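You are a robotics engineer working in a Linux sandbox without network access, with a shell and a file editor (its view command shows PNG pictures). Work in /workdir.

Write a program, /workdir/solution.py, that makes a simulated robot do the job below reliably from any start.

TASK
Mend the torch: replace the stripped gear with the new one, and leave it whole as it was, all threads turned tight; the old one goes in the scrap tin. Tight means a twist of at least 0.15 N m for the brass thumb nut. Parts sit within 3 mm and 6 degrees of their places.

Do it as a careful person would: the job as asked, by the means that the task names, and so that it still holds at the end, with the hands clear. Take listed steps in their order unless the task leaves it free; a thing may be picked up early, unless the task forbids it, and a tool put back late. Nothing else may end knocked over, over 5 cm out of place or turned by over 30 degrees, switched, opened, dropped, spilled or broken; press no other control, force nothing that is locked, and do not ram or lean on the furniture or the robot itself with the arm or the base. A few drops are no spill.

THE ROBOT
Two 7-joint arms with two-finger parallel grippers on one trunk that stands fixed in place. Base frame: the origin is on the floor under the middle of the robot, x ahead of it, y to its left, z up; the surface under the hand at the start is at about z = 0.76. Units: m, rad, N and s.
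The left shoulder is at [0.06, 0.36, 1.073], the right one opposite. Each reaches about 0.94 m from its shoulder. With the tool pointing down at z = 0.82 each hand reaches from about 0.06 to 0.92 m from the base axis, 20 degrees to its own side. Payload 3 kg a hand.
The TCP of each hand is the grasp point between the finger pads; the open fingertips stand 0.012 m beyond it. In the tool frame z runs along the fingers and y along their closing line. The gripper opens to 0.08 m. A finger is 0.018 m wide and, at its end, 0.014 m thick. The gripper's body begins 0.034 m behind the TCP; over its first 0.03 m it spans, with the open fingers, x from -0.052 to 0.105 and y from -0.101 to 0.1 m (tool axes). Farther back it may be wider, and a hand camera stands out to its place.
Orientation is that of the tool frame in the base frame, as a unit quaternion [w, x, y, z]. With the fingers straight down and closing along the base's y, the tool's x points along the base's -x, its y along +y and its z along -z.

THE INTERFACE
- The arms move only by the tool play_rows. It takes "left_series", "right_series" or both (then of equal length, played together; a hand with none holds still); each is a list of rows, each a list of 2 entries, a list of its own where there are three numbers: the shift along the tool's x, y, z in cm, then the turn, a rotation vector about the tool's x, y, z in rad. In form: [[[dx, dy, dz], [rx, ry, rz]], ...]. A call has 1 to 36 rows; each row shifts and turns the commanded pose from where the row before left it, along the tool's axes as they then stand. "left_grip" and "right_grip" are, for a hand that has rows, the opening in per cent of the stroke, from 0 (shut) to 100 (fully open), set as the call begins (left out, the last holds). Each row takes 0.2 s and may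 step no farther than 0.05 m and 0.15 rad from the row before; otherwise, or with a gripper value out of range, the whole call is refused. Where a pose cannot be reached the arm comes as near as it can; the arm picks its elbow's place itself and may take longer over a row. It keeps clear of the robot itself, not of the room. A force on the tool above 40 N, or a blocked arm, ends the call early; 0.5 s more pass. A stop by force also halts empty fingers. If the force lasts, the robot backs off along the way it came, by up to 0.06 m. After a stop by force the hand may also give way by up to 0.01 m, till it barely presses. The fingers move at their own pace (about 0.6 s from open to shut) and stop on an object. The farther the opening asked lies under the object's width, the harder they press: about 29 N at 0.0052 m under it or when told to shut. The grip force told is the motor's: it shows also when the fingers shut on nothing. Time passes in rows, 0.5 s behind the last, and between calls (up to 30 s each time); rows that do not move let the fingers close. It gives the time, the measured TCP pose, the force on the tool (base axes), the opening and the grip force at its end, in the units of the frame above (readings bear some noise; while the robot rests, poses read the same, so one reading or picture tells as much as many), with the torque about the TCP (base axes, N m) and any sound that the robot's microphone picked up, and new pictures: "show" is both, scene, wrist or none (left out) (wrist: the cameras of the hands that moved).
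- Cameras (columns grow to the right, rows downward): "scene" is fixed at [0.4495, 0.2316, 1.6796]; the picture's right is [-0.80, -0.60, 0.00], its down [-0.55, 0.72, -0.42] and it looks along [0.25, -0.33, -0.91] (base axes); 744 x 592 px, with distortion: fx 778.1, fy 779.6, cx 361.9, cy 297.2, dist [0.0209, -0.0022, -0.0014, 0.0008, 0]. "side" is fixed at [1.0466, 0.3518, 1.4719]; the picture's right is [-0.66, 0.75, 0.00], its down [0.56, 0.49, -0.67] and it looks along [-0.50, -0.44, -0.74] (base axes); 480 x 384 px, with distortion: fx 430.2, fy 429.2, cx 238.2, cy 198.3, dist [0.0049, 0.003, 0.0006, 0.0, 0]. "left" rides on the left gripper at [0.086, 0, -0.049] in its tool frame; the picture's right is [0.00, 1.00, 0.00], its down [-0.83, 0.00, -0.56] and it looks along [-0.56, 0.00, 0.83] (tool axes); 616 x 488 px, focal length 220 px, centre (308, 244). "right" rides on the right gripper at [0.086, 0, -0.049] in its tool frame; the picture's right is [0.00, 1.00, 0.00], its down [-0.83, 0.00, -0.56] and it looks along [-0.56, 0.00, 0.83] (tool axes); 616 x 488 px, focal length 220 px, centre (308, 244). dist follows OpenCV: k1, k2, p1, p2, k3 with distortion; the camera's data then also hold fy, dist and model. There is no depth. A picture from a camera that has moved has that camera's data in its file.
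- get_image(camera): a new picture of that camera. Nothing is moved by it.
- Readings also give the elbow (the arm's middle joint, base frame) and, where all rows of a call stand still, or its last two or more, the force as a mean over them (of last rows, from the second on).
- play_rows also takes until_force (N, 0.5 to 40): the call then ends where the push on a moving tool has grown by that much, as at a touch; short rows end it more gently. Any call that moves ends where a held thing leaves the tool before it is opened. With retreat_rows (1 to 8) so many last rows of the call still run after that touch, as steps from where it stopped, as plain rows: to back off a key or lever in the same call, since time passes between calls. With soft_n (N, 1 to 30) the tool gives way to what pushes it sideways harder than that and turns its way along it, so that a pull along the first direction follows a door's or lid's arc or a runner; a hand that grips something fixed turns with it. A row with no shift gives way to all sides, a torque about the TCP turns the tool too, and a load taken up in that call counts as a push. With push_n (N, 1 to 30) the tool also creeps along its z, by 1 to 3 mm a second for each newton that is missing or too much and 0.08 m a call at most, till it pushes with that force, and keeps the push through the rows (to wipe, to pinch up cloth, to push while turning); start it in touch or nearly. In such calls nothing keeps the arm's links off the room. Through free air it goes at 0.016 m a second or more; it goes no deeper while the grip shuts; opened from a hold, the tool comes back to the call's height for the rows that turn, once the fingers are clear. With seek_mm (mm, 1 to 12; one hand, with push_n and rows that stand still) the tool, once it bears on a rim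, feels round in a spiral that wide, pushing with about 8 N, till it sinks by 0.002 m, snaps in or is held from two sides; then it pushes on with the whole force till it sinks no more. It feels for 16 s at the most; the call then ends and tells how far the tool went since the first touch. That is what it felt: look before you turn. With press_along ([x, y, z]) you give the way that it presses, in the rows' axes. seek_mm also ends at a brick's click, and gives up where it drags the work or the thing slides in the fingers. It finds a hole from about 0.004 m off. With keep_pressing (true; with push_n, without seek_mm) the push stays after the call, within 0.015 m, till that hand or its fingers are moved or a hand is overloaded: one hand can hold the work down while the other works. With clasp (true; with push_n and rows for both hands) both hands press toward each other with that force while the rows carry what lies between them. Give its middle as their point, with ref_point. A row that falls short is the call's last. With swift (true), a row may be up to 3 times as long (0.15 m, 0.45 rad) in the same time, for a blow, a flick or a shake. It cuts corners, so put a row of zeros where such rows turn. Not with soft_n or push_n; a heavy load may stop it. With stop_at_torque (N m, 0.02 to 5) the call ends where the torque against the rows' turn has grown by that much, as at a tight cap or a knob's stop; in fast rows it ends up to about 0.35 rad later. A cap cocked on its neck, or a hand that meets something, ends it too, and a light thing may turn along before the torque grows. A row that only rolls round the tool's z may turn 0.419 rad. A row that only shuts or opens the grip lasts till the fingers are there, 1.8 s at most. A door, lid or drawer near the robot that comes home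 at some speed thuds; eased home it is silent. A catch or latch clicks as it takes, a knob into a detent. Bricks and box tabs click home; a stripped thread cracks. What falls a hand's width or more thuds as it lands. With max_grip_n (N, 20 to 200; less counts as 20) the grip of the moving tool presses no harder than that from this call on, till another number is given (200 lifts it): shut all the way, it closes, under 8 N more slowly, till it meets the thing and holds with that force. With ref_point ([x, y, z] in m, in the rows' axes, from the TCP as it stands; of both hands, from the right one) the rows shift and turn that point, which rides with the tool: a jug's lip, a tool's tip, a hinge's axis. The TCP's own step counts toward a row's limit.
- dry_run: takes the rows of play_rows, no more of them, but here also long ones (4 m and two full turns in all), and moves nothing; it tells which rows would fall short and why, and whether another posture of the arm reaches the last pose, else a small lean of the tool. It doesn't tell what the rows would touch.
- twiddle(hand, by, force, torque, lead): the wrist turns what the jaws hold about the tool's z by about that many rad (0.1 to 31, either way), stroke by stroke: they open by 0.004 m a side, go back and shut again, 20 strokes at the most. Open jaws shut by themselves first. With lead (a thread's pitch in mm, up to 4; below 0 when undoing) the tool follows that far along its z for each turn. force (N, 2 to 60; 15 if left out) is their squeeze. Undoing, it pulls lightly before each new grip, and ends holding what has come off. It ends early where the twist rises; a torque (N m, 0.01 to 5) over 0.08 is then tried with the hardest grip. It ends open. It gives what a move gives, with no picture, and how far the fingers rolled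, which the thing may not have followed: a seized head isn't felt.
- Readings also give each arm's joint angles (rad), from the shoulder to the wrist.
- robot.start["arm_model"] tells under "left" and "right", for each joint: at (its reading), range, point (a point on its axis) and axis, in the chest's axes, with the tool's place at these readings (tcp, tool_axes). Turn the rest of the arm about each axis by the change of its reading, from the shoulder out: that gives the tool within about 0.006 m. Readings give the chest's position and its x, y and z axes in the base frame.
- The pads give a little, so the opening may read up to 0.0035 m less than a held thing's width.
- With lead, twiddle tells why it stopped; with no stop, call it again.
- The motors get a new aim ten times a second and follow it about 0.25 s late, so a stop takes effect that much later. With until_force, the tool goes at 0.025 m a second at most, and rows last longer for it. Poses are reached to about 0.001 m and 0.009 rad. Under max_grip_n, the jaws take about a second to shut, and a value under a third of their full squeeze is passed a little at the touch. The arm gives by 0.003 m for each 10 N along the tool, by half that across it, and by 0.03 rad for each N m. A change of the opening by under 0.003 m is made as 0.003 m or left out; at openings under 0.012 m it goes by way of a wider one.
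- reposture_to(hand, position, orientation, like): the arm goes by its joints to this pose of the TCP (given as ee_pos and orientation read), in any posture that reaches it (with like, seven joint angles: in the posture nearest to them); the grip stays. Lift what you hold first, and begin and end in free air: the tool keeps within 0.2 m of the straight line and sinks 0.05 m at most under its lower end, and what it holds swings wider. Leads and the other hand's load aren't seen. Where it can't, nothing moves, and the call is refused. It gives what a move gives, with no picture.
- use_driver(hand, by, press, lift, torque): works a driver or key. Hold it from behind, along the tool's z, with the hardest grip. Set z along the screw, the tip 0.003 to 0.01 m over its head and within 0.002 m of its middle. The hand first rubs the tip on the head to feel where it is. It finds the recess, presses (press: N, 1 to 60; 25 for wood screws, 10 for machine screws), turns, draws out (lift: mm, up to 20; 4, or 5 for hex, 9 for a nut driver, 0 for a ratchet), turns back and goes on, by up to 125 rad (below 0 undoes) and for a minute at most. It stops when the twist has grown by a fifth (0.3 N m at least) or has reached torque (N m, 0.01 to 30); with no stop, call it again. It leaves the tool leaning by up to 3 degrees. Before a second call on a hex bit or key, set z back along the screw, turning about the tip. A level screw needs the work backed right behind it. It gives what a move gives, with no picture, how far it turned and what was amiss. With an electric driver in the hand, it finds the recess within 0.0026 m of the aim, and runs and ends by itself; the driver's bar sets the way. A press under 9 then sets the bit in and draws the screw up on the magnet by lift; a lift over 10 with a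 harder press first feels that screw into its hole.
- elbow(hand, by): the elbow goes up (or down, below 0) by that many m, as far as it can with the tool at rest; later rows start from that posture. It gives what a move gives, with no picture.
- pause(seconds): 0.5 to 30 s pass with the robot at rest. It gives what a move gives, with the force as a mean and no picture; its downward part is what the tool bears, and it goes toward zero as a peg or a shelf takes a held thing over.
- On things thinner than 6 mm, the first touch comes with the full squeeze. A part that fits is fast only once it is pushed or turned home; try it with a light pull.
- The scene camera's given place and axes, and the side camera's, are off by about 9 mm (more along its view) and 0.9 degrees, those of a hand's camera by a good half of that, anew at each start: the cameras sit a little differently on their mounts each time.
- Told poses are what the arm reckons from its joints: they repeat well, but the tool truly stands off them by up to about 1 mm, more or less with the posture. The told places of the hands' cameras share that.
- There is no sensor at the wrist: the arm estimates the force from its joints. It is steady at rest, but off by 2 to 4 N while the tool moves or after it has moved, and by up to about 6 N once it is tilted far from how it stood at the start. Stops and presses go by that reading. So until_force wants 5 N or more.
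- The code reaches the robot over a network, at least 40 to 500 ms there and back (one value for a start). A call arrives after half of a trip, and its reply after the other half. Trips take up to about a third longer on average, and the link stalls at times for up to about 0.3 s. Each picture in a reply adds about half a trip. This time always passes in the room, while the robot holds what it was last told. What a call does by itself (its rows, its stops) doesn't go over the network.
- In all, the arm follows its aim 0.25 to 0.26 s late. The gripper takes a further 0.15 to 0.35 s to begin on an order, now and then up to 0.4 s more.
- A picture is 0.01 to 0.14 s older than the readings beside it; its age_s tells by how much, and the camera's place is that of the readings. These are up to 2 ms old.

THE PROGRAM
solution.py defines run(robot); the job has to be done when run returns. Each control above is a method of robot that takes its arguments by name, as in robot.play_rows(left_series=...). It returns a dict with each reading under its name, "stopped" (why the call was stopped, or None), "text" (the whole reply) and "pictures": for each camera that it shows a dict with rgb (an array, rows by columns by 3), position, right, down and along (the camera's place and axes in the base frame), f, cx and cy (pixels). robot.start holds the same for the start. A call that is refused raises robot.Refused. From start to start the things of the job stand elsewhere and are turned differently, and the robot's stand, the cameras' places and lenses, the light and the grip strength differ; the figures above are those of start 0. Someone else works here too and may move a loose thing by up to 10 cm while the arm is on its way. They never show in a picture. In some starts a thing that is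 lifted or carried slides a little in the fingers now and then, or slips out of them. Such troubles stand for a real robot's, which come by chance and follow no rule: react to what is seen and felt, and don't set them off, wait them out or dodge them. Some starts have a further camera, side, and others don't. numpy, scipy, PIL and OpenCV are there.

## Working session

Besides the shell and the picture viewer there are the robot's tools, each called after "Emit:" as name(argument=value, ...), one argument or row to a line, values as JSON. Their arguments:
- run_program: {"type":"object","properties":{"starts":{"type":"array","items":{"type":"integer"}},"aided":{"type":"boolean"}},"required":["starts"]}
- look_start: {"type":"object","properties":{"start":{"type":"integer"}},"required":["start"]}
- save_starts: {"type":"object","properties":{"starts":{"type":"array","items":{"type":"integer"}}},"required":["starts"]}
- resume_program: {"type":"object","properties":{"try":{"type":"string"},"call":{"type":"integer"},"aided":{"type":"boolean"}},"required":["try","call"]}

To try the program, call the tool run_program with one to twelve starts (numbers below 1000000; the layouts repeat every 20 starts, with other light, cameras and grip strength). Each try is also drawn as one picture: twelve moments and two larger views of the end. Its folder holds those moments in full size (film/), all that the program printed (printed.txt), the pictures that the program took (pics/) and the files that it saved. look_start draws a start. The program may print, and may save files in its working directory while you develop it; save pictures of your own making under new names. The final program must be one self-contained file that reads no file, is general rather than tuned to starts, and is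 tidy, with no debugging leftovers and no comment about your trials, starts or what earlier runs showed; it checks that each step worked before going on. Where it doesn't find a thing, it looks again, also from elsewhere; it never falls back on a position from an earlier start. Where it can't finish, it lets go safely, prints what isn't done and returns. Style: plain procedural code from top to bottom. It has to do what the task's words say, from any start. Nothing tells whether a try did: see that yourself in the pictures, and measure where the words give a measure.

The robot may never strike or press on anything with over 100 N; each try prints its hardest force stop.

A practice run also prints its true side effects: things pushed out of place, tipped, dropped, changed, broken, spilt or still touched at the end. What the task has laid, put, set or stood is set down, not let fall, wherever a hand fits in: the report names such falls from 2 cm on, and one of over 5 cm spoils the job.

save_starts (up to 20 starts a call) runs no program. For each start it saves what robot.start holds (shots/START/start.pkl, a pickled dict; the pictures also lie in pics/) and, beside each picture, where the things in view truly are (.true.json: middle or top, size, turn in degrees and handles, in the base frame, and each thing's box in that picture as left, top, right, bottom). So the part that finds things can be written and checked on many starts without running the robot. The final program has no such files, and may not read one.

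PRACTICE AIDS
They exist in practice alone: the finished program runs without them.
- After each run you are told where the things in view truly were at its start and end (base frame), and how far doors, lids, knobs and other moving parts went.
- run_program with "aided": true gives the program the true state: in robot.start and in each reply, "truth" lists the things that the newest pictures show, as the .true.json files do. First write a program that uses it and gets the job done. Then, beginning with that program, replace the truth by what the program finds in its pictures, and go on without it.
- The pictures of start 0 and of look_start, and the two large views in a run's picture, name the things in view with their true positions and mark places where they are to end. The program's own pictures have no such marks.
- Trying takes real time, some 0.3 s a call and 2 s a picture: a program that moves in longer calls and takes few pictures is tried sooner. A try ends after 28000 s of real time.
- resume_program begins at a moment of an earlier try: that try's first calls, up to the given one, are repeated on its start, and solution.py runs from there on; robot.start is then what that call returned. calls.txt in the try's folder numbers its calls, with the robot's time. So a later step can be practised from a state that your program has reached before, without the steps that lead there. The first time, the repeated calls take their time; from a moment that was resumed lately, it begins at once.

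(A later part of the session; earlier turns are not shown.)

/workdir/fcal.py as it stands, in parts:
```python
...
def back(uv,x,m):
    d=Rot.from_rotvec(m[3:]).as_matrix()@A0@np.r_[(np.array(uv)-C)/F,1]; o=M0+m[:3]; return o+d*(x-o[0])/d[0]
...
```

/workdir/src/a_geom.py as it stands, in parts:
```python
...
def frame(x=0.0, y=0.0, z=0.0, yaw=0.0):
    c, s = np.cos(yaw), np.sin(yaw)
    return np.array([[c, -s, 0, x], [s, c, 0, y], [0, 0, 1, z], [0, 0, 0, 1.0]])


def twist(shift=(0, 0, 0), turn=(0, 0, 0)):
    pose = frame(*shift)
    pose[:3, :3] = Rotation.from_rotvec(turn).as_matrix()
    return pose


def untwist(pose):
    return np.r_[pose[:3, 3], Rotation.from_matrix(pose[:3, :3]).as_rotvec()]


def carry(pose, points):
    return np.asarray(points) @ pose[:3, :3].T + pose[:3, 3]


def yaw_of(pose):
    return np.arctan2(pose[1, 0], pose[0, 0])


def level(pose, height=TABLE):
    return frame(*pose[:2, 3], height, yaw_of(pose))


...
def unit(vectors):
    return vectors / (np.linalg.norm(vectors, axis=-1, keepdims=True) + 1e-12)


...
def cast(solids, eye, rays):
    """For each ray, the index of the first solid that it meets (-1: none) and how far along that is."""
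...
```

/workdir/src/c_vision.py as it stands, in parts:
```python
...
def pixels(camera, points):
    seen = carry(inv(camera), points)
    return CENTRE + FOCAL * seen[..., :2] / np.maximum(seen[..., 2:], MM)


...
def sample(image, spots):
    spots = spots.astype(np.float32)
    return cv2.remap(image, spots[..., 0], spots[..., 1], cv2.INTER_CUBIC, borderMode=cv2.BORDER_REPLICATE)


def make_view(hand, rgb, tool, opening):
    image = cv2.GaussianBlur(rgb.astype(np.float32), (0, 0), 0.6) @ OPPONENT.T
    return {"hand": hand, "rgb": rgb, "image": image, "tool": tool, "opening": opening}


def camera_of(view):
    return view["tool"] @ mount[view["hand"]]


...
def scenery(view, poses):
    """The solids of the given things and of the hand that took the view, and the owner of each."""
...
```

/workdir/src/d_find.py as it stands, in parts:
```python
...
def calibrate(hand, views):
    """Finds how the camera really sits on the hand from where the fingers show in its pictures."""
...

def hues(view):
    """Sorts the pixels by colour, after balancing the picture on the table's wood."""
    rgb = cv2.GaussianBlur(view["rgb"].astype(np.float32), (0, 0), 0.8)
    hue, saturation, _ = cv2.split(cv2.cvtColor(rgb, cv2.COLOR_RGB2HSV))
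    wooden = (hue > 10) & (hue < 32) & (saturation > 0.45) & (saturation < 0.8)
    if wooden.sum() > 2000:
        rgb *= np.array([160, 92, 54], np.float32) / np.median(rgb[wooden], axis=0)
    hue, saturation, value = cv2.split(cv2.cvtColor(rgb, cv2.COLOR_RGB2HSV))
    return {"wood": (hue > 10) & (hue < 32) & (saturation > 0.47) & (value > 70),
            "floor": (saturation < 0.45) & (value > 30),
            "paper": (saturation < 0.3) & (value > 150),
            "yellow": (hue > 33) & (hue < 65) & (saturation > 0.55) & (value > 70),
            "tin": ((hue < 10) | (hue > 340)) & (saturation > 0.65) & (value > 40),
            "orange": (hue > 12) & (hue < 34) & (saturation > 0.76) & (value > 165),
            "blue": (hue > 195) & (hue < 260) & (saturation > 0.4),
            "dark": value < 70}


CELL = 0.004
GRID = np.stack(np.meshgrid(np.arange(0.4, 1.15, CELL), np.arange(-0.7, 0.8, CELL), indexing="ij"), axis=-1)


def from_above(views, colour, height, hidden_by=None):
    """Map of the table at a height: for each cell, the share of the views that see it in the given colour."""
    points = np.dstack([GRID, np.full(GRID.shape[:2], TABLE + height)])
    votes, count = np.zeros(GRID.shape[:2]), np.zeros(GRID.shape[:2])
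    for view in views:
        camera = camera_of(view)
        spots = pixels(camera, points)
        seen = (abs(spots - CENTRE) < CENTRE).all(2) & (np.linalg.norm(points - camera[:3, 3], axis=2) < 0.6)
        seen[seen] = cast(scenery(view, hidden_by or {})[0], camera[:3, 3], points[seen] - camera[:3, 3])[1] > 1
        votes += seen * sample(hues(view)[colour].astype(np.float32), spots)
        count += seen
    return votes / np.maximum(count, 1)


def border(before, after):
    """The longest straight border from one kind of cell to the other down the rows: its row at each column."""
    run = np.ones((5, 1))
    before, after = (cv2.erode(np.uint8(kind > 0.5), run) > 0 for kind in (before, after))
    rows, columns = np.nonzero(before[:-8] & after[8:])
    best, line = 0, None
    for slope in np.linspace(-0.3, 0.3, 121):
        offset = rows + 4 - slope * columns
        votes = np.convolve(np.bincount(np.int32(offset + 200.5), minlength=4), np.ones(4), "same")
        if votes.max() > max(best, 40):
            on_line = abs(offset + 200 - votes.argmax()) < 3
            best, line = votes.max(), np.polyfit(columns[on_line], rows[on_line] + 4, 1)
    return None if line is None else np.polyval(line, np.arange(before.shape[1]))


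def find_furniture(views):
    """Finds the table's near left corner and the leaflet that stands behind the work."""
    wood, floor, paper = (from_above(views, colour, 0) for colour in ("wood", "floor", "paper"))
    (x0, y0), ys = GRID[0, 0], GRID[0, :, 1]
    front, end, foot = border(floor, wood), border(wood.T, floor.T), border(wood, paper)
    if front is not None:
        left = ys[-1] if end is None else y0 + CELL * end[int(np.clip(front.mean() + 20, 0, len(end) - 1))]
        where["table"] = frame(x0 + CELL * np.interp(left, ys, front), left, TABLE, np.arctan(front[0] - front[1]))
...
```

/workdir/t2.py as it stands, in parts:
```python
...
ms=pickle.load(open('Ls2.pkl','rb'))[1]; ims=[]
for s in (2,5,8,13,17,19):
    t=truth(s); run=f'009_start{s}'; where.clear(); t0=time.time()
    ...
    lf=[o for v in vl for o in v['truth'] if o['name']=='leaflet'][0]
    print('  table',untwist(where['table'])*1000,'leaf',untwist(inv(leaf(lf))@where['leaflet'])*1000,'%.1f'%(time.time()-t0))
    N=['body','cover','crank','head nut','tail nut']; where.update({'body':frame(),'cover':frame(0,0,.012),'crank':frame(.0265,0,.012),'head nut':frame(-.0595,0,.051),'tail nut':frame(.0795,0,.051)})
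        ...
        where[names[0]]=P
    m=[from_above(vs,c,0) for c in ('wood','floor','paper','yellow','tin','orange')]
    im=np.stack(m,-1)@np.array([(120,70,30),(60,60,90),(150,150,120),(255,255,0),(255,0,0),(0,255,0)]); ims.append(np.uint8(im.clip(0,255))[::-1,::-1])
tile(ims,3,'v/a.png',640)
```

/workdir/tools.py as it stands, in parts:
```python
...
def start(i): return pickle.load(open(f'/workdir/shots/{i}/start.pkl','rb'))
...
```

View /workdir/v/a.png

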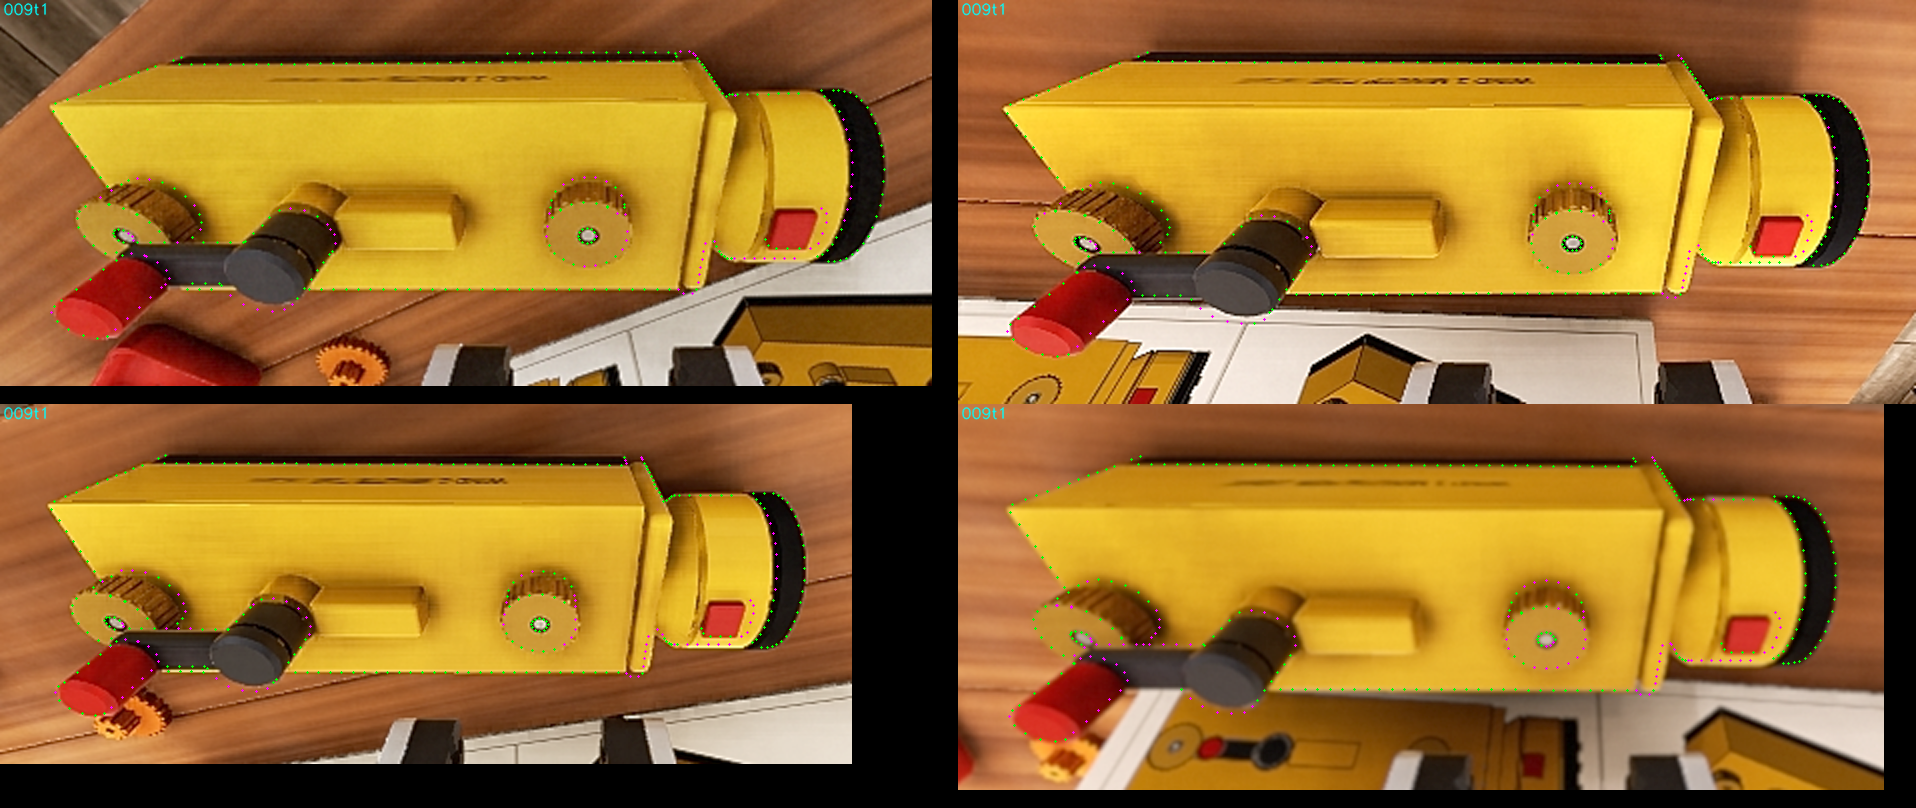

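```bash
cd /workdir && sed -i "s/untwist(inv(leaf(lf))@where\['leaflet'\])/untwist(inv(leaf(lf))@where.get('leaflet',frame()))/; s/for s in (2,5,8,13,17,19)/for s in (5,13,17,19)/; s/tile(ims,3,'v\/a.png',640)/tile(ims,2,'v\/a.png',800)/" t2.py && sed -i "s/ims.append(np.uint8(im.clip(0,255))\[::-1,::-1\])/ims.append(np.uint8(im.clip(0,255))[::-1,::-1]); ims+=[vs[0]['rgb'][100:410],vs[1]['rgb'][100:410]]*(s==17)/" t2.py && OMP_NUM_THREADS=1 python t2.py | tail -10
```

```text
17 cal 0.93 0.95 [ 0.1 -0.   0.   0.3  1.5  0.6] 0.9
  table [527.4 502.7 760.    0.    0.    7.9] leaf [-663.2 -235.7 -760.     0.     0.    34.9] 1.1
   torch cover [ 0.2 -0.4  0.3  0.8 -0.8  3.9] 0.91 3.1
   scrap tin [  -0.4    4.2   -0.2   -0.3    0.7 3140.1] 0.75 3.4
   new gear [-458.4 -234.8   -0.     0.     0.  1710.4] 0.05 3.7
19 cal 0.94 0.93 [ 0.1 -0.  -0.   0.  -0.6  1.4] 1.7
  table [686.4 550.2 760.    0.    0.   -0.9] leaf [1.  0.6 3.  0.5 1.1 5.8] 3.0
   torch cover [-0.4 -0.1  0.5  1.   0.7 -0.5] 0.96 5.0
   scrap tin [-0.3 -2.7 -1.3  0.6 -0.2  7.4] 0.85 5.4
   new gear [   0.4    0.5    0.    -0.1   -0.1 -793. ] 1.00 5.6
```

View /workdir/v/a.png

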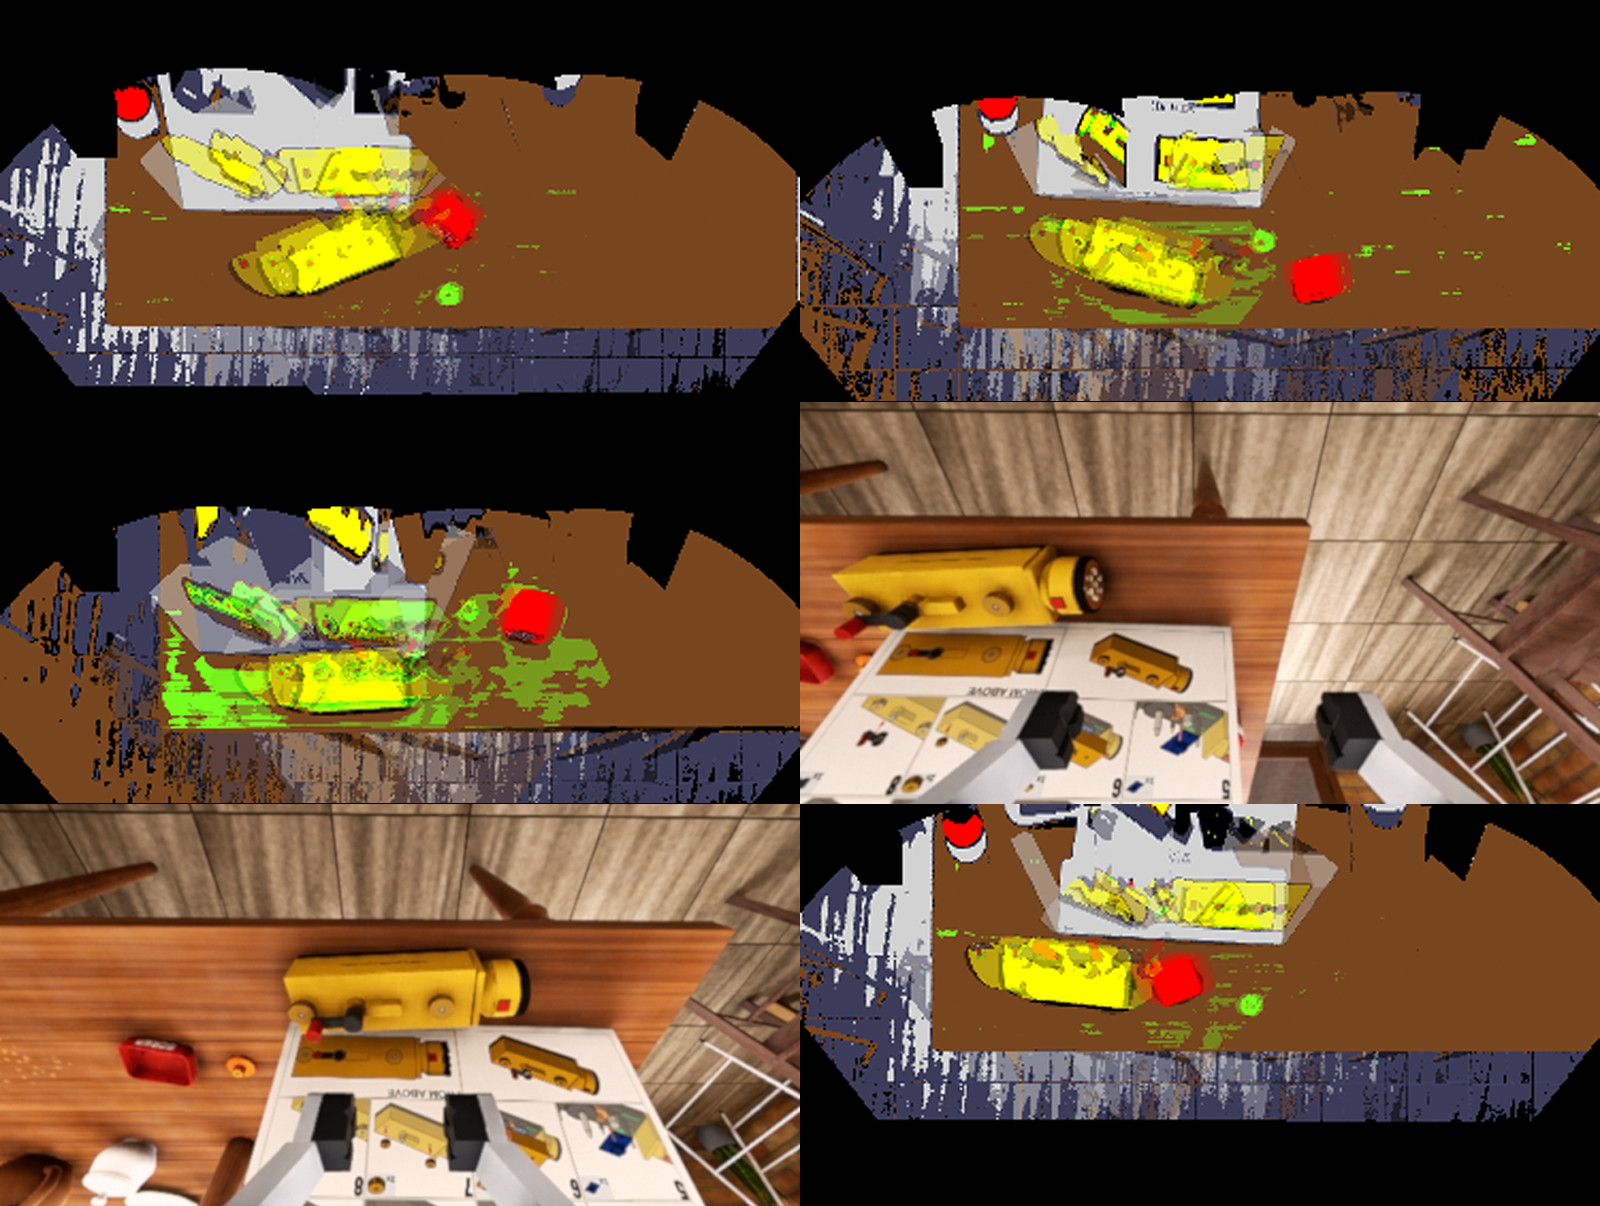

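```bash
cd /workdir && python - <<'EOF'
s=open('/workdir/src/d_find.py').read()
s=s[:s.index('def hues(view):')]+'''CELL = 0.004
GRID = np.stack(np.meshgrid(np.arange(0.4, 1.15, CELL), np.arange(-0.7, 0.8, CELL), indexing="ij"), axis=-1)


def from_above(views, height, hidden_by):
    """A picture of the plane at a height over the table, made up of the nearest views, and which cells it shows."""
    points = np.dstack([GRID, np.full(GRID.shape[:2], TABLE + height)])
    picture, nearest = np.zeros(points.shape, np.float32), np.full(GRID.shape[:2], 0.6)
    for view in views:
        camera = camera_of(view)
        spots, rays = pixels(camera, points), points - camera[:3, 3]
        distance = np.linalg.norm(rays, axis=2)
        seen = (abs(spots - CENTRE) < CENTRE).all(2) & (distance < nearest)
        seen[seen] = cast(scenery(view, hidden_by)[0], camera[:3, 3], rays[seen])[1] > 1
        picture[seen] = sample(cv2.GaussianBlur(view["rgb"], (0, 0), 1), spots)[seen]
        nearest[seen] = distance[seen]
    return picture, nearest < 0.6


def border(before, after):
    """The longest straight border from one kind of cell to the other down the rows: its row at each column."""
    before, after = (cv2.erode(np.uint8(kind), np.ones((3, 1))) > 0 for kind in (before, after))
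    rows, columns = np.nonzero(before[:-6] & after[6:])
    best, line = 40, None
    for slope in np.linspace(-0.3, 0.3, 121):
        offset = rows - slope * columns + 200
        votes = np.convolve(np.bincount(np.int32(offset + 0.5), minlength=3), np.ones(3), "same")
        if votes.max() > best:
            on_line = abs(offset - votes.argmax()) < 3
            best, line = votes.max(), np.polyfit(columns[on_line], rows[on_line] + 3, 1)
    return None if line is None else np.polyval(line, np.arange(before.shape[1]))


def find_furniture(views):
    """Finds the table's near left corner and the leaflet that stands behind the work."""
    picture, seen = from_above(views, 0, {})
    brightness = picture.sum(2) + 1
    redness, yellowness = np.moveaxis(-np.diff(picture, axis=2), 2, 0) / brightness
    wood = seen & (redness > 0.14) & (yellowness < 0.24)
    pale = seen & (redness < 0.125) & (yellowness < 0.14) & (brightness > 150)
    (x0, y0), ys = GRID[0, 0], GRID[0, :, 1]
    front, end, foot = border(pale, wood), border(wood.T, pale.T), border(wood, pale)
    if front is not None:
        left = ys[-1] if end is None else y0 + CELL * end[int(np.clip(front.mean() + 20, 0, len(end) - 1))]
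        where["table"] = frame(x0 + CELL * np.interp(left, ys, front), left, TABLE, np.arctan(front[0] - front[1]))
    if foot is not None:
        seeds = [frame(x0 + CELL * row, y, TABLE, np.arctan(foot[0] - foot[1])) for row, y in zip(foot[::12], ys[::12])]
        fits = [fit(views, ["leaflet"], seed, [0.01, 0.05, MM, MM, 0.02, 0.03], (16, 8, 4)) for seed in seeds]
        pose, share = max(fits, key=lambda result: result[1])
        if share > 0.5:
            where["leaflet"] = pose


# How to search for a thing: the colour, height and width of its main patch, and how many turns of 30 degrees to try.
LOOKS = {"body": ("yellow", 0.04, 0.06, 12), "cover": ("yellow", 0.035, 0.06, 12), "tin": ("tin", 0.012, 0.06, 6),
         "bridge": ("blue", 0.004, 0.035, 6), "new gear": ("orange", 0.008, 0.028, 0),
         "old gear": ("umber", 0.006, 0.036, 0), "head nut": ("yellow", 0.012, 0.02, 0),
         "tail nut": ("yellow", 0.012, 0.02, 0)}


def resting(name):
    """How far a thing on the table may be from a fair guess, in shift and turn."""
    return [0.03, 0.03, 0.0015, 0.006, 0.006, 0.5 if LOOKS[name][3] else 0.001]


def search(views, names):
    """Looks for things that move as one anywhere on the table. Gives the first one's pose and the share found."""
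    colour, height, width, turns = LOOKS[names[0]]
    picture, seen = from_above(views, height, {name: pose for name, pose in where.items() if name not in names})
    x, y, _ = np.moveaxis(carry(inv(where["table"]), np.dstack([GRID, 0 * seen])), 2, 0)
    seen = np.float32(seen & (x > 0.004) & (x < 0.45) & (y < -0.004))
    tint = picture @ OPPONENT.T @ unit(OPPONENT @ np.subtract(COLOURS[colour], COLOURS["wood"]))
    middle, around = (cv2.blur(tint * seen, (size, size)) / (cv2.blur(seen, (size, size)) + 0.1)
                      for size in (int(width / CELL), int(3 * width / CELL)))
    contrast = (middle - around) * seen
    best = np.eye(4), 0.0
    for _ in range(8):
        if contrast.max() < 5 or best[1] > 0.8:
            break
        spot = GRID[np.unravel_index(contrast.argmax(), contrast.shape)]
        contrast[np.linalg.norm(GRID - spot, axis=2) < width] = 0
        view = min(views, key=lambda view: np.linalg.norm(camera_of(view)[:3, 3] - [*spot, TABLE]))
        for yaw in np.arange(max(turns, 1)) * np.pi / 6:
            pose, _ = fit([view], names, frame(*spot, TABLE, yaw), resting(names[0]), (20, 12, 6) if turns else (6, 4))
            result = fit([view], names, level(pose), resting(names[0]), (4, 2))
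            best = max(best, result, key=lambda result: result[1])
    return best
'''
open('/workdir/src/d_find.py','w').write(s)
s=open('/workdir/t2.py').read()
s=s[:s.index("    m=[from_above")].replace("(5,13,17,19)","(2,5,8,13,17,19)")
s+='''    for nm in ('old gear','head nut','bridge','cover'):
        w=dict(where); where['x']=where.pop('cover'); where['y']=where.pop('head nut'); SOLIDS['x']=SOLIDS['cover']; SOLIDS['y']=NUT
        print('   false',nm,'%.2f'%search(vs,[nm])[1],end=''); where.clear(); where.update(w)
    print()
'''
open('/workdir/t2.py','w').write(s)
EOF
OMP_NUM_THREADS=1 python t2.py
```

```text
2 cal 0.95 0.95 [ 0.  -0.  -0.   0.4 -5.1 -0.3] 1.7
  table [535.2 549.8 760.    0.    0.   -2. ] leaf [ 2.9  0.   3.   0.2 -5.9 -6.5] 3.4
   torch cover [-1.3  0.9  0.6  3.7  1.2  7. ] 0.98 4.4
   scrap tin [   1.3    2.1   -0.3    0.4    1.  3139. ] 0.78 5.6
   new gear [  -1.3    0.9    0.3    0.4   -0.5 1867.5] 0.95 5.8
   false old gear 0.54   false head nut 0.67   false bridge 0.29   false cover 0.24
5 cal 0.92 0.91 [ 0.2  0.  -0.1  0.9 -1.7  2.9] 0.9
  table [538.7 598.6 760.    0.    0.   -4.9] leaf [ 0.9  1.9  3.3 -0.  10.2 -6.1] 1.7
   torch cover [-0.2  2.   1.2  1.7 -0.7  3.4] 0.93 4.0
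   scrap tin [  -2.4    3.3   -1.2   -1.1    0.5 3118.7] 0.68 5.7
   new gear [   0.2   -0.6    0.3    0.5   -0.3 1378.8] 0.97 5.9
   false old gear 0.50   false head nut 0.75   false bridge 0.23   false cover 0.29
8 cal 0.95 0.95 [ 0.   0.  -0.   1.1 -3.7  2.3] 0.9
  table [585.7 546.3 760.    0.    0.   -0.1] leaf [ 0.1 -1.   3.1 -0.4  7.7 -5.4] 1.7
   torch cover [ 0.4  0.9  0.6  4.2  0.1 -1.4] 0.98 4.6
   scrap tin [-0.9 -1.9 -0.1  0.8  0.2 -5.8] 0.83 5.0
   new gear [   0.5    0.7    0.5    0.8    0.3 2321.3] 0.95 5.2
   false old gear 0.54   false head nut 0.70   false bridge 0.30   false cover 0.25
13 cal 0.94 0.94 [-0.1 -0.   0.   0.5 -5.5  0.7] 0.9
  table [535.  499.7 760.    0.    0.   -1.9] leaf [ 1.2  0.4  2.8  0.2 -1.4  7. ] 1.7
   torch cover [-1.6  1.   0.5  3.6  2.5 -4.7] 0.98 3.6
   scrap tin [-2.3 -2.3 -1.2  0.2 -0.3  4. ] 0.83 4.0
   new gear [   0.7   -1.1    0.3    0.6   -0.5 1658.1] 0.74 4.3
   false old gear 0.60   false head nut 0.58   false bridge 0.29   false cover 0.27
17 cal 0.93 0.95 [ 0.1 -0.   0.   0.3  1.5  0.6] 0.8
  table [529.  497.7 760.    0.    0.    0.9] leaf [-0.1 -0.4  2.9 -0.1  9.3  6. ] 1.7
   torch cover [ 0.2 -0.3 -0.  -0.1  0.5  4.5] 0.91 3.6
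   scrap tin [   -0.5     4.4    -0.1     0.4    -0.5 -3137.7] 0.78 4.5
   new gear [  -0.3    0.8    0.1    0.2   -0.2 1710.4] 0.84 4.7
   false old gear 0.68   false head nut 0.71   false bridge 0.30   false cover 0.26
19 cal 0.94 0.93 [ 0.1 -0.  -0.   0.  -0.6  1.4] 0.9
  table [685.9 549.8 760.    0.    0.   -0.4] leaf [1.  0.6 2.9 0.5 1.3 5.8] 1.7
   torch cover [-1.1 -0.5  0.5  2.2  1.5  0.5] 0.94 3.7
   scrap tin [-0.3 -2.7 -1.3  0.6 -0.2 11.1] 0.85 4.1
   new gear [   0.4    0.7    0.3   -0.1   -0.5 -733. ] 1.00 4.3
   false old gear 0.54   false head nut 0.47   false bridge 0.28   false cover 0.19
```

```bash
cd /workdir
cat > src/e_move.py <<'EOF'


# ---------------------------------------------------------------- moving and looking

DOWN = np.diag([-1.0, 1, -1, 1])
STILL = [[0, 0, 0], [0, 0, 0]]

state = {}
tool = {}
told_lens = {"left": LENS, "right": LENS}


def note(reply):
    state["reply"] = reply
    for hand in ("left", "right"):
        w, x, y, z = reply[hand + "_orientation"]
        tool[hand] = twist(reply[hand + "_ee_pos"], Rotation.from_quat([x, y, z, w]).as_rotvec())
    return reply


def reading(hand, name):
    return state["reply"][f"{hand}_{name}"]


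def play(hand, rows, opening=None, **options):
    """Plays rows for one hand and tells why they were stopped, or None."""
    if opening is not None:
        options[hand + "_grip"] = opening / 0.08 * 100
    for first in range(0, len(rows), 36):
        if note(state["robot"].play_rows(**{hand + "_series": rows[first:first + 36]}, **options))["stopped"]:
            break
    return state["reply"]["stopped"]


def between(start, end, step, turn=0.13):
    """Poses along the straight way from start to end, without start."""
    rotation = untwist(inv(start) @ end)[3:]
    shift = end[:3, 3] - start[:3, 3]
    count = int(max(np.linalg.norm(shift) / step, np.linalg.norm(rotation) / turn)) + 1
    return [frame(*shift * part) @ start @ twist(turn=rotation * part) for part in np.arange(1, count + 1) / count]


def move(hand, *targets, step=0.025, **options):
    poses = [tool[hand]]
    for target in targets:
        poses += between(poses[-1], target, step)
    changes = [untwist(inv(one) @ other) for one, other in zip(poses, poses[1:])]
    return play(hand, [[list(change[:3] * 100), list(change[3:])] for change in changes], **options)


def raised(pose, height):
    return frame(z=height) @ pose


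def set_fingers(hand, opening, **options):
    play(hand, [STILL], opening, **options)
    return reading(hand, "grip_width")


def told_camera(picture):
    axes = np.transpose([picture[axis] for axis in ("right", "down", "along")])
    return twist(picture["position"], Rotation.from_matrix(axes).as_rotvec())


def look(hand):
    picture = state["robot"].get_image(camera=hand)["pictures"][hand]
    view = make_view(hand, picture["rgb"], told_camera(picture) @ inv(told_lens[hand]), reading(hand, "grip_width"))
    view["read"], tool[hand] = tool[hand], view["tool"]
    return view
EOF
cat > xp.py <<'EOF'

import pickle
np.set_printoptions(precision=2,suppress=True,linewidth=200)
def P(tag,h='left'):
    r=state['reply']; T=tool[h]
    ex=[l for l in r['text'].split('\n') if not l.startswith(('clock','left_','right_','chest','left joints allow','right joints allow')) or 'mean' in l and h in l]
    print(f"[{r['clock']:.1f}] {tag} p={T[:3,3]*1000} yaw={np.degrees(yaw_of(T@DOWN)):.1f} F={r[h+'_ft_force']} T={r[h+'_ft_torque']} w={r[h+'_grip_width']} g={r[h+'_grasp_force']} {str(ex)[:230]}")
def keep(v,name):
    pickle.dump({k:v[k] for k in ('hand','rgb','tool','opening')}|{'mount':mount[v['hand']],'where':dict(where)},open(name+'.pkl','wb')); return v
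def TR(*keys):
    r=state['robot'].get_image(camera='left')
    for o in r['truth']:
        if any(k in o['name'] for k in keys): print('     ',o['name'],o.get('centre'),'yaw',o.get('yaw'),'tilt',o.get('tilt'),o.get('foot_top_z'))
    return r['truth']
CL=['body','cover','crank','head nut','tail nut']
def closed(T): where.update({'body':T,'cover':T@frame(0,0,.012),'crank':T@frame(.0265,0,.012),'head nut':T@frame(-.0595,0,.051),'tail nut':T@frame(.0795,0,.051)})
def retorch(v,names=CL):
    T,q=fit([v],names,level(where['body']),resting('body')); D=T@inv(where['body']); print('   torch',untwist(inv(where['body'])@T)*1000,'yaw %.2f q %.2f'%(np.degrees(yaw_of(T)),q))
    for n in names: where[n]=D@where[n]
def roll(h,a,rate=.4,pre=0,**kw):
    n=int(abs(a)/rate)+1; return play(h,[STILL]*pre+[[[0,0,0],[0,0,a/n]]]*n,**kw)
EOF
cat > e.py <<'EOF'
def run(robot):
    state['robot']=robot; note(robot.start); h='left'
    c=[o for o in robot.start['truth'] if o['name']=='torch cover'][0]; a=np.radians(c['yaw']); closed(frame(*c['centre'][:2],TABLE,a)); where['table']=frame(.4,.8,TABLE)
    vs=[look(h)]; G=lambda T,yaw:frame(*T[:3,3],yaw)@frame(z=.0175)@DOWN
    move(h,raised(G(where['head nut'],0),.1),opening=.05); vs.append(look(h))
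    move(h,raised(G(where['head nut'],0),.04),opening=.034); vs.append(look(h)); print(calibrate(h,vs)); retorch(vs[-1])
    move(h,raised(G(where['head nut'],0),.02),G(where['head nut'],0),step=.005,until_force=8); P('down')
    set_fingers(h,0,max_grip_n=40); P('grip'); play(h,[STILL]*3); P('rest')
    for k in range(4):
        roll(h,-.1,.05); P('undo nopush')
    retorch(look(h))
    play(h,[STILL]*8,push_n=12); P('push')
    for k in range(5):
        roll(h,-.1,.05,push_n=12); P('undo push')
    retorch(look(h))
    for k in range(12):
        roll(h,.1,.05,push_n=12); P('tight push')
        if k%4==3: retorch(look(h))
    set_fingers(h,.034); P('open'); move(h,raised(tool[h],.04)); retorch(look(h)); TR('body','nut')
EOF
cat src/[a-e]_*.py xp.py e.py > solution.py
```

```text
(no output)
```

Emit:
run_program(
  starts=[8,13],
  aided=true,
)

```text
start 8: the program ran to its end; ended at 46 s after 39 calls; force stops 0; side effects: none; picture: runs/011_start8/film.png
truly, at the start (base frame, m): torch body middle [0.711, 0.318, 0.792], turned -87.0 degrees; new gear middle [0.671, 0.011, 0.769], turned -133.0 degrees; torch cover middle [0.712, 0.291, 0.798], turned -87.0 degrees; brass thumb nut middle [0.709, 0.351, 0.818], turned -87.0 degrees; brass thumb nut middle [0.716, 0.212, 0.818], turned -87.0 degrees; torch crank middle [0.715, 0.249, 0.842], turned -87.0 degrees; scrap top [0.746, -0.09, 0.764], turned 101.0 degrees; scrap tin middle [0.746, -0.09, 0.771], turned 101.0 degrees
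truly, at the end (base frame, m): torch body middle [0.712, 0.318, 0.792], turned -87.0 degrees; new gear middle [0.671, 0.011, 0.769], turned -133.0 degrees; big black gear middle [0.716, 0.265, 0.808], turned -87.0 degrees; torch cover middle [0.714, 0.291, 0.798], turned -87.0 degrees; brass thumb nut middle [0.71, 0.351, 0.818], turned -88.0 degrees; brass thumb nut middle [0.719, 0.212, 0.818], turned -87.0 degrees; torch crank middle [0.716, 0.249, 0.842], turned -87.0 degrees; scrap top [0.746, -0.09, 0.764], turned 101.0 degrees; leaflet middle [0.882, 0.191, 0.905], turned -90.0 degrees; dial middle [0.92, 0.47, 0.808], turned to 0.0 degrees (shut 0.0, open 355.0); kitchen timer middle [0.92, 0.47, 0.777], turned -110.0 degrees; butter dish lid middle [1.06, 0.32, 0.804], turned 100.0 degrees; scrap tin middle [0.746, -0.09, 0.771], turned 101.0 degrees; butter dish middle [1.06, 0.32, 0.768], turned 100.0 degrees; marmalade jar middle [1.03, 0.1, 0.822], turned -90.0 degrees
truly, parts that move: dial turns from 0 (shut) to 355 (open) degrees: 0 at the start, 0 to 0 on the way, 0 at the end
-2.4, 2.3, 11.6] T=[0.09, 0.08, 0.04] w=0.0239 g=39.4 []
[21.0] undo push p=[710.1 350.9 827.8] yaw=34.3 F=[-3.7, 1.4, 12.4] T=[0.06, -0.04, 0.03] w=0.0239 g=40.6 []
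[22.2] undo push p=[710.  350.9 827.8] yaw=40.2 F=[-3.4, 2.5, 11.6] T=[-0.03, 0.05, 0.07] w=0.0239 g=40.0 []
[23.5] undo push p=[710.1 350.9 827.7] yaw=45.6 F=[-2.4, 0.3, 11.3] T=[0.07, 0.22, 0.12] w=0.0239 g=39.7 []
[24.8] undo push p=[710.1 350.9 827.6] yaw=51.4 F=[-4.0, 1.0, 12.3] T=[0.06, 0.12, 0.06] w=0.0239 g=40.5 []
   torch [-0.16 -0.25 -0.01 -3.08 -0.03 -2.69] yaw -86.62 q 0.85
[26.4] tight push p=[710.1 350.9 827.5] yaw=45.8 F=[-3.7, 0.3, 13.9] T=[0.08, 0.05, -0.02] w=0.0239 g=40.3 []
[27.7] tight push p=[710.7 350.7 827.6] yaw=40.2 F=[-2.5, 1.2, 11.4] T=[0.08, 0.1, -0.07] w=0.0239 g=40.2 []
[29.0] tight push p=[710.7 350.7 827.5] yaw=34.7 F=[-3.4, 1.3, 11.3] T=[-0.04, 0.05, -0.01] w=0.0239 g=39.7 []
[30.3] tight push p=[710.9 350.6 827.3] yaw=28.8 F=[-4.0, 2.4, 12.5] T=[-0.01, -0.01, 0.04] w=0.0239 g=39.7 []
   torch [0.21 0.54 0.12 2.07 0.08 0.57] yaw -86.59 q 0.85
[32.1] tight push p=[710.9 350.6 827.2] yaw=23.1 F=[-2.2, 1.2, 11.1] T=[-0.08, -0.01, 0.0] w=0.0239 g=40.2 []
[33.3] tight push p=[710.9 350.6 827.1] yaw=17.2 F=[-4.2, 2.1, 11.9] T=[-0.12, -0.18, 0.04] w=0.0239 g=40.3 []
[34.6] tight push p=[710.9 350.5 826.8] yaw=11.6 F=[-2.6, 2.4, 10.2] T=[-0.15, -0.07, 0.06] w=0.0239 g=40.2 []
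[35.9] tight push p=[711.  350.4 826.5] yaw=5.8 F=[-0.5, 0.8, 9.9] T=[-0.2, -0.06, 0.04] w=0.0237 g=40.2 []
   torch [ 0.54  0.24  0.23  2.33 -1.62  0.07] yaw -86.58 q 0.83
[37.6] tight push p=[711.3 350.5 825.8] yaw=0.1 F=[-1.9, 0.4, 11.2] T=[-0.15, -0.07, -0.15] w=0.0233 g=39.9 []
[38.9] tight push p=[711.4 350.4 825.3] yaw=-5.6 F=[-1.4, 0.7, 9.2] T=[-0.24, -0.2, -0.06] w=0.0231 g=39.8 []
[40.2] tight push p=[711.4 350.3 825.2] yaw=-11.3 F=[-2.9, 1.0, 13.0] T=[-0.17, -0.06, -0.08] w=0.0231 g=40.1 []
[41.6] tight push p=[711.4 350.2 825. ] yaw=-16.7 F=[-3.0, 0.3, 10.6] T=[-0.04, -0.18, -0.02] w=0.0231 g=39.9 []
   torch [ 0.1  -0.4   0.37  2.31 -4.44 -1.41] yaw -86.67 q 0.83
[43.8] open p=[711.4 350.2 825. ] yaw=-16.8 F=[-0.6, 0.2, 0.3] T=[0.07, -0.24, -0.18] w=0.034 g=0.0 ['left_mean force: [-0.34, 0.41, 0.28]']
   torch [ 0.2   0.27  0.09 -0.93 -0.23 -0.02] yaw -86.67 q 0.92
      torch body [0.712, 0.318, 0.792] yaw -87.0 tilt 0 [0.76, 0.824]
      brass thumb nut [0.71, 0.351, 0.818] yaw -88.0 tilt 0 [0.811, 0.825]
      brass thumb nut [0.719, 0.212, 0.818] yaw -87.0 tilt 0 [0.811, 0.825]

start 13: the program ran to its end; ended at 43 s after 39 calls; force stops 0; side effects: none; picture: runs/011_start13/film.png
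truly, at the start (base frame, m): torch body middle [0.636, 0.166, 0.792], turned -105.0 degrees; new gear middle [0.69, -0.068, 0.769], turned -95.0 degrees; torch cover middle [0.629, 0.14, 0.798], turned -105.0 degrees; brass thumb nut middle [0.644, 0.198, 0.818], turned -105.0 degrees; brass thumb nut middle [0.607, 0.064, 0.818], turned -105.0 degrees; torch crank middle [0.617, 0.1, 0.842], turned -105.0 degrees; scrap top [0.619, -0.167, 0.764], turned 101.0 degrees; scrap tin middle [0.619, -0.167, 0.771], turned 101.0 degrees; pepper mill middle [0.97, -0.15, 0.85], turned 90.0 degrees; leaflet middle [0.835, 0.141, 0.905], turned -93.0 degrees; salt shaker middle [0.99, -0.07, 0.804], turned 90.0 degrees
truly, at the end (base frame, m): torch body middle [0.636, 0.167, 0.792], turned -106.0 degrees; new gear middle [0.69, -0.068, 0.769], turned -95.0 degrees; big black gear middle [0.621, 0.115, 0.808], turned -106.0 degrees; torch cover middle [0.629, 0.141, 0.798], turned -106.0 degrees; brass thumb nut middle [0.646, 0.198, 0.818], turned -122.0 degrees; brass thumb nut middle [0.606, 0.065, 0.818], turned -106.0 degrees; torch crank middle [0.617, 0.1, 0.842], turned -106.0 degrees; scrap top [0.619, -0.167, 0.764], turned 101.0 degrees; leaflet middle [0.835, 0.141, 0.905], turned -93.0 degrees; scrap tin middle [0.619, -0.167, 0.771], turned 101.0 degrees; dial middle [0.87, 0.42, 0.808], turned to 0.0 degrees (shut 0.0, open 355.0); kitchen timer middle [0.87, 0.42, 0.777], turned -110.0 degrees; pepper mill middle [0.97, -0.15, 0.85], turned 90.0 degrees; salt shaker middle [0.99, -0.07, 0.804], turned 90.0 degrees
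truly, parts that move: dial turns from 0 (shut) to 355 (open) degrees: 0 at the start, 0 to 0 on the way, 0 at the end
 T=[0.08, 0.03, 0.18] w=0.0232 g=36.8 []
[20.0] undo push p=[645.3 198.8 827.4] yaw=34.1 F=[-5.2, 3.3, 14.4] T=[0.12, -0.02, 0.17] w=0.0232 g=37.2 []
[21.2] undo push p=[645.3 198.8 827.4] yaw=39.8 F=[-4.3, 2.2, 11.7] T=[0.14, -0.05, 0.02] w=0.0231 g=37.0 []
[22.5] undo push p=[645.3 198.8 827.3] yaw=45.6 F=[-3.4, 2.2, 11.7] T=[0.27, 0.06, 0.14] w=0.0231 g=37.1 []
[23.7] undo push p=[645.3 198.9 827.3] yaw=51.3 F=[-3.4, 2.3, 11.0] T=[-0.03, -0.13, 0.15] w=0.0231 g=36.8 []
   torch [-0.05  0.16 -0.06  1.64 -0.69 -3.61] yaw -105.67 q 0.86
[25.3] tight push p=[645.3 198.8 827.2] yaw=45.7 F=[-2.8, 2.5, 12.6] T=[0.16, -0.05, 0.08] w=0.0231 g=36.8 []
[26.5] tight push p=[645.4 198.8 827.2] yaw=40.1 F=[-3.8, 0.9, 11.7] T=[0.21, -0.19, 0.07] w=0.0231 g=36.4 []
[27.7] tight push p=[645.4 198.7 827.1] yaw=34.3 F=[-2.9, 2.7, 11.4] T=[0.07, -0.06, 0.1] w=0.0231 g=36.9 []
[28.9] tight push p=[645.5 198.7 827. ] yaw=28.6 F=[-2.9, 2.8, 13.1] T=[0.16, -0.04, 0.01] w=0.0231 g=37.1 []
   torch [-0.01  0.26 -0.29 -2.52  1.66  1.24] yaw -105.60 q 0.90
[30.6] tight push p=[645.5 198.6 827. ] yaw=22.8 F=[-3.2, 2.7, 13.3] T=[0.07, -0.03, 0.03] w=0.0232 g=36.3 []
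[31.8] tight push p=[645.7 198.5 827. ] yaw=16.9 F=[-2.8, 2.2, 12.1] T=[0.14, -0.06, 0.12] w=0.0232 g=37.2 []
[33.0] tight push p=[645.7 198.4 827. ] yaw=11.3 F=[-2.9, 2.6, 12.0] T=[-0.15, -0.11, 0.17] w=0.0232 g=37.0 []
[34.3] tight push p=[645.7 198.3 826.9] yaw=5.5 F=[-3.0, 2.7, 12.7] T=[0.19, 0.02, 0.15] w=0.0232 g=36.9 []
   torch [ 0.3   0.39  0.33  1.99 -1.88  0.07] yaw -105.59 q 0.94
[35.9] tight push p=[645.9 198.3 826.9] yaw=0.2 F=[-3.9, 2.2, 11.8] T=[0.08, -0.08, 0.32] w=0.0232 g=37.1 []
[37.1] tight push p=[646.1 198.2 826.7] yaw=-5.5 F=[-0.3, -1.3, 8.5] T=[0.25, -0.16, 0.53] w=0.0232 g=37.0 []
[38.4] tight push p=[646.1 198.1 826.6] yaw=-11.1 F=[-0.6, 0.1, 10.3] T=[0.19, -0.06, 0.46] w=0.0232 g=37.1 []
[39.6] tight push p=[646.1 198.  826.3] yaw=-16.7 F=[-2.3, 1.0, 13.0] T=[0.04, -0.15, 0.55] w=0.0232 g=37.1 []
   torch [ -0.16  -0.52   0.5    2.9   -3.42 -13.44] yaw -106.37 q 0.93
[41.6] open p=[646.1 198.1 826.3] yaw=-16.8 F=[-0.2, 0.7, -1.1] T=[0.06, -0.12, 0.13] w=0.0343 g=0.0 ['left_mean force: [-0.36, 0.82, -1.02]']
   torch [-0.08 -0.03 -0.03 -0.76  1.73  0.24] yaw -106.35 q 0.95
      torch body [0.636, 0.167, 0.792] yaw -106.0 tilt 0 [0.76, 0.824]
      brass thumb nut [0.646, 0.198, 0.818] yaw -122.0 tilt 0 [0.811, 0.825]
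      brass thumb nut [0.606, 0.065, 0.818] yaw -106.0 tilt 0 [0.811, 0.825]
```

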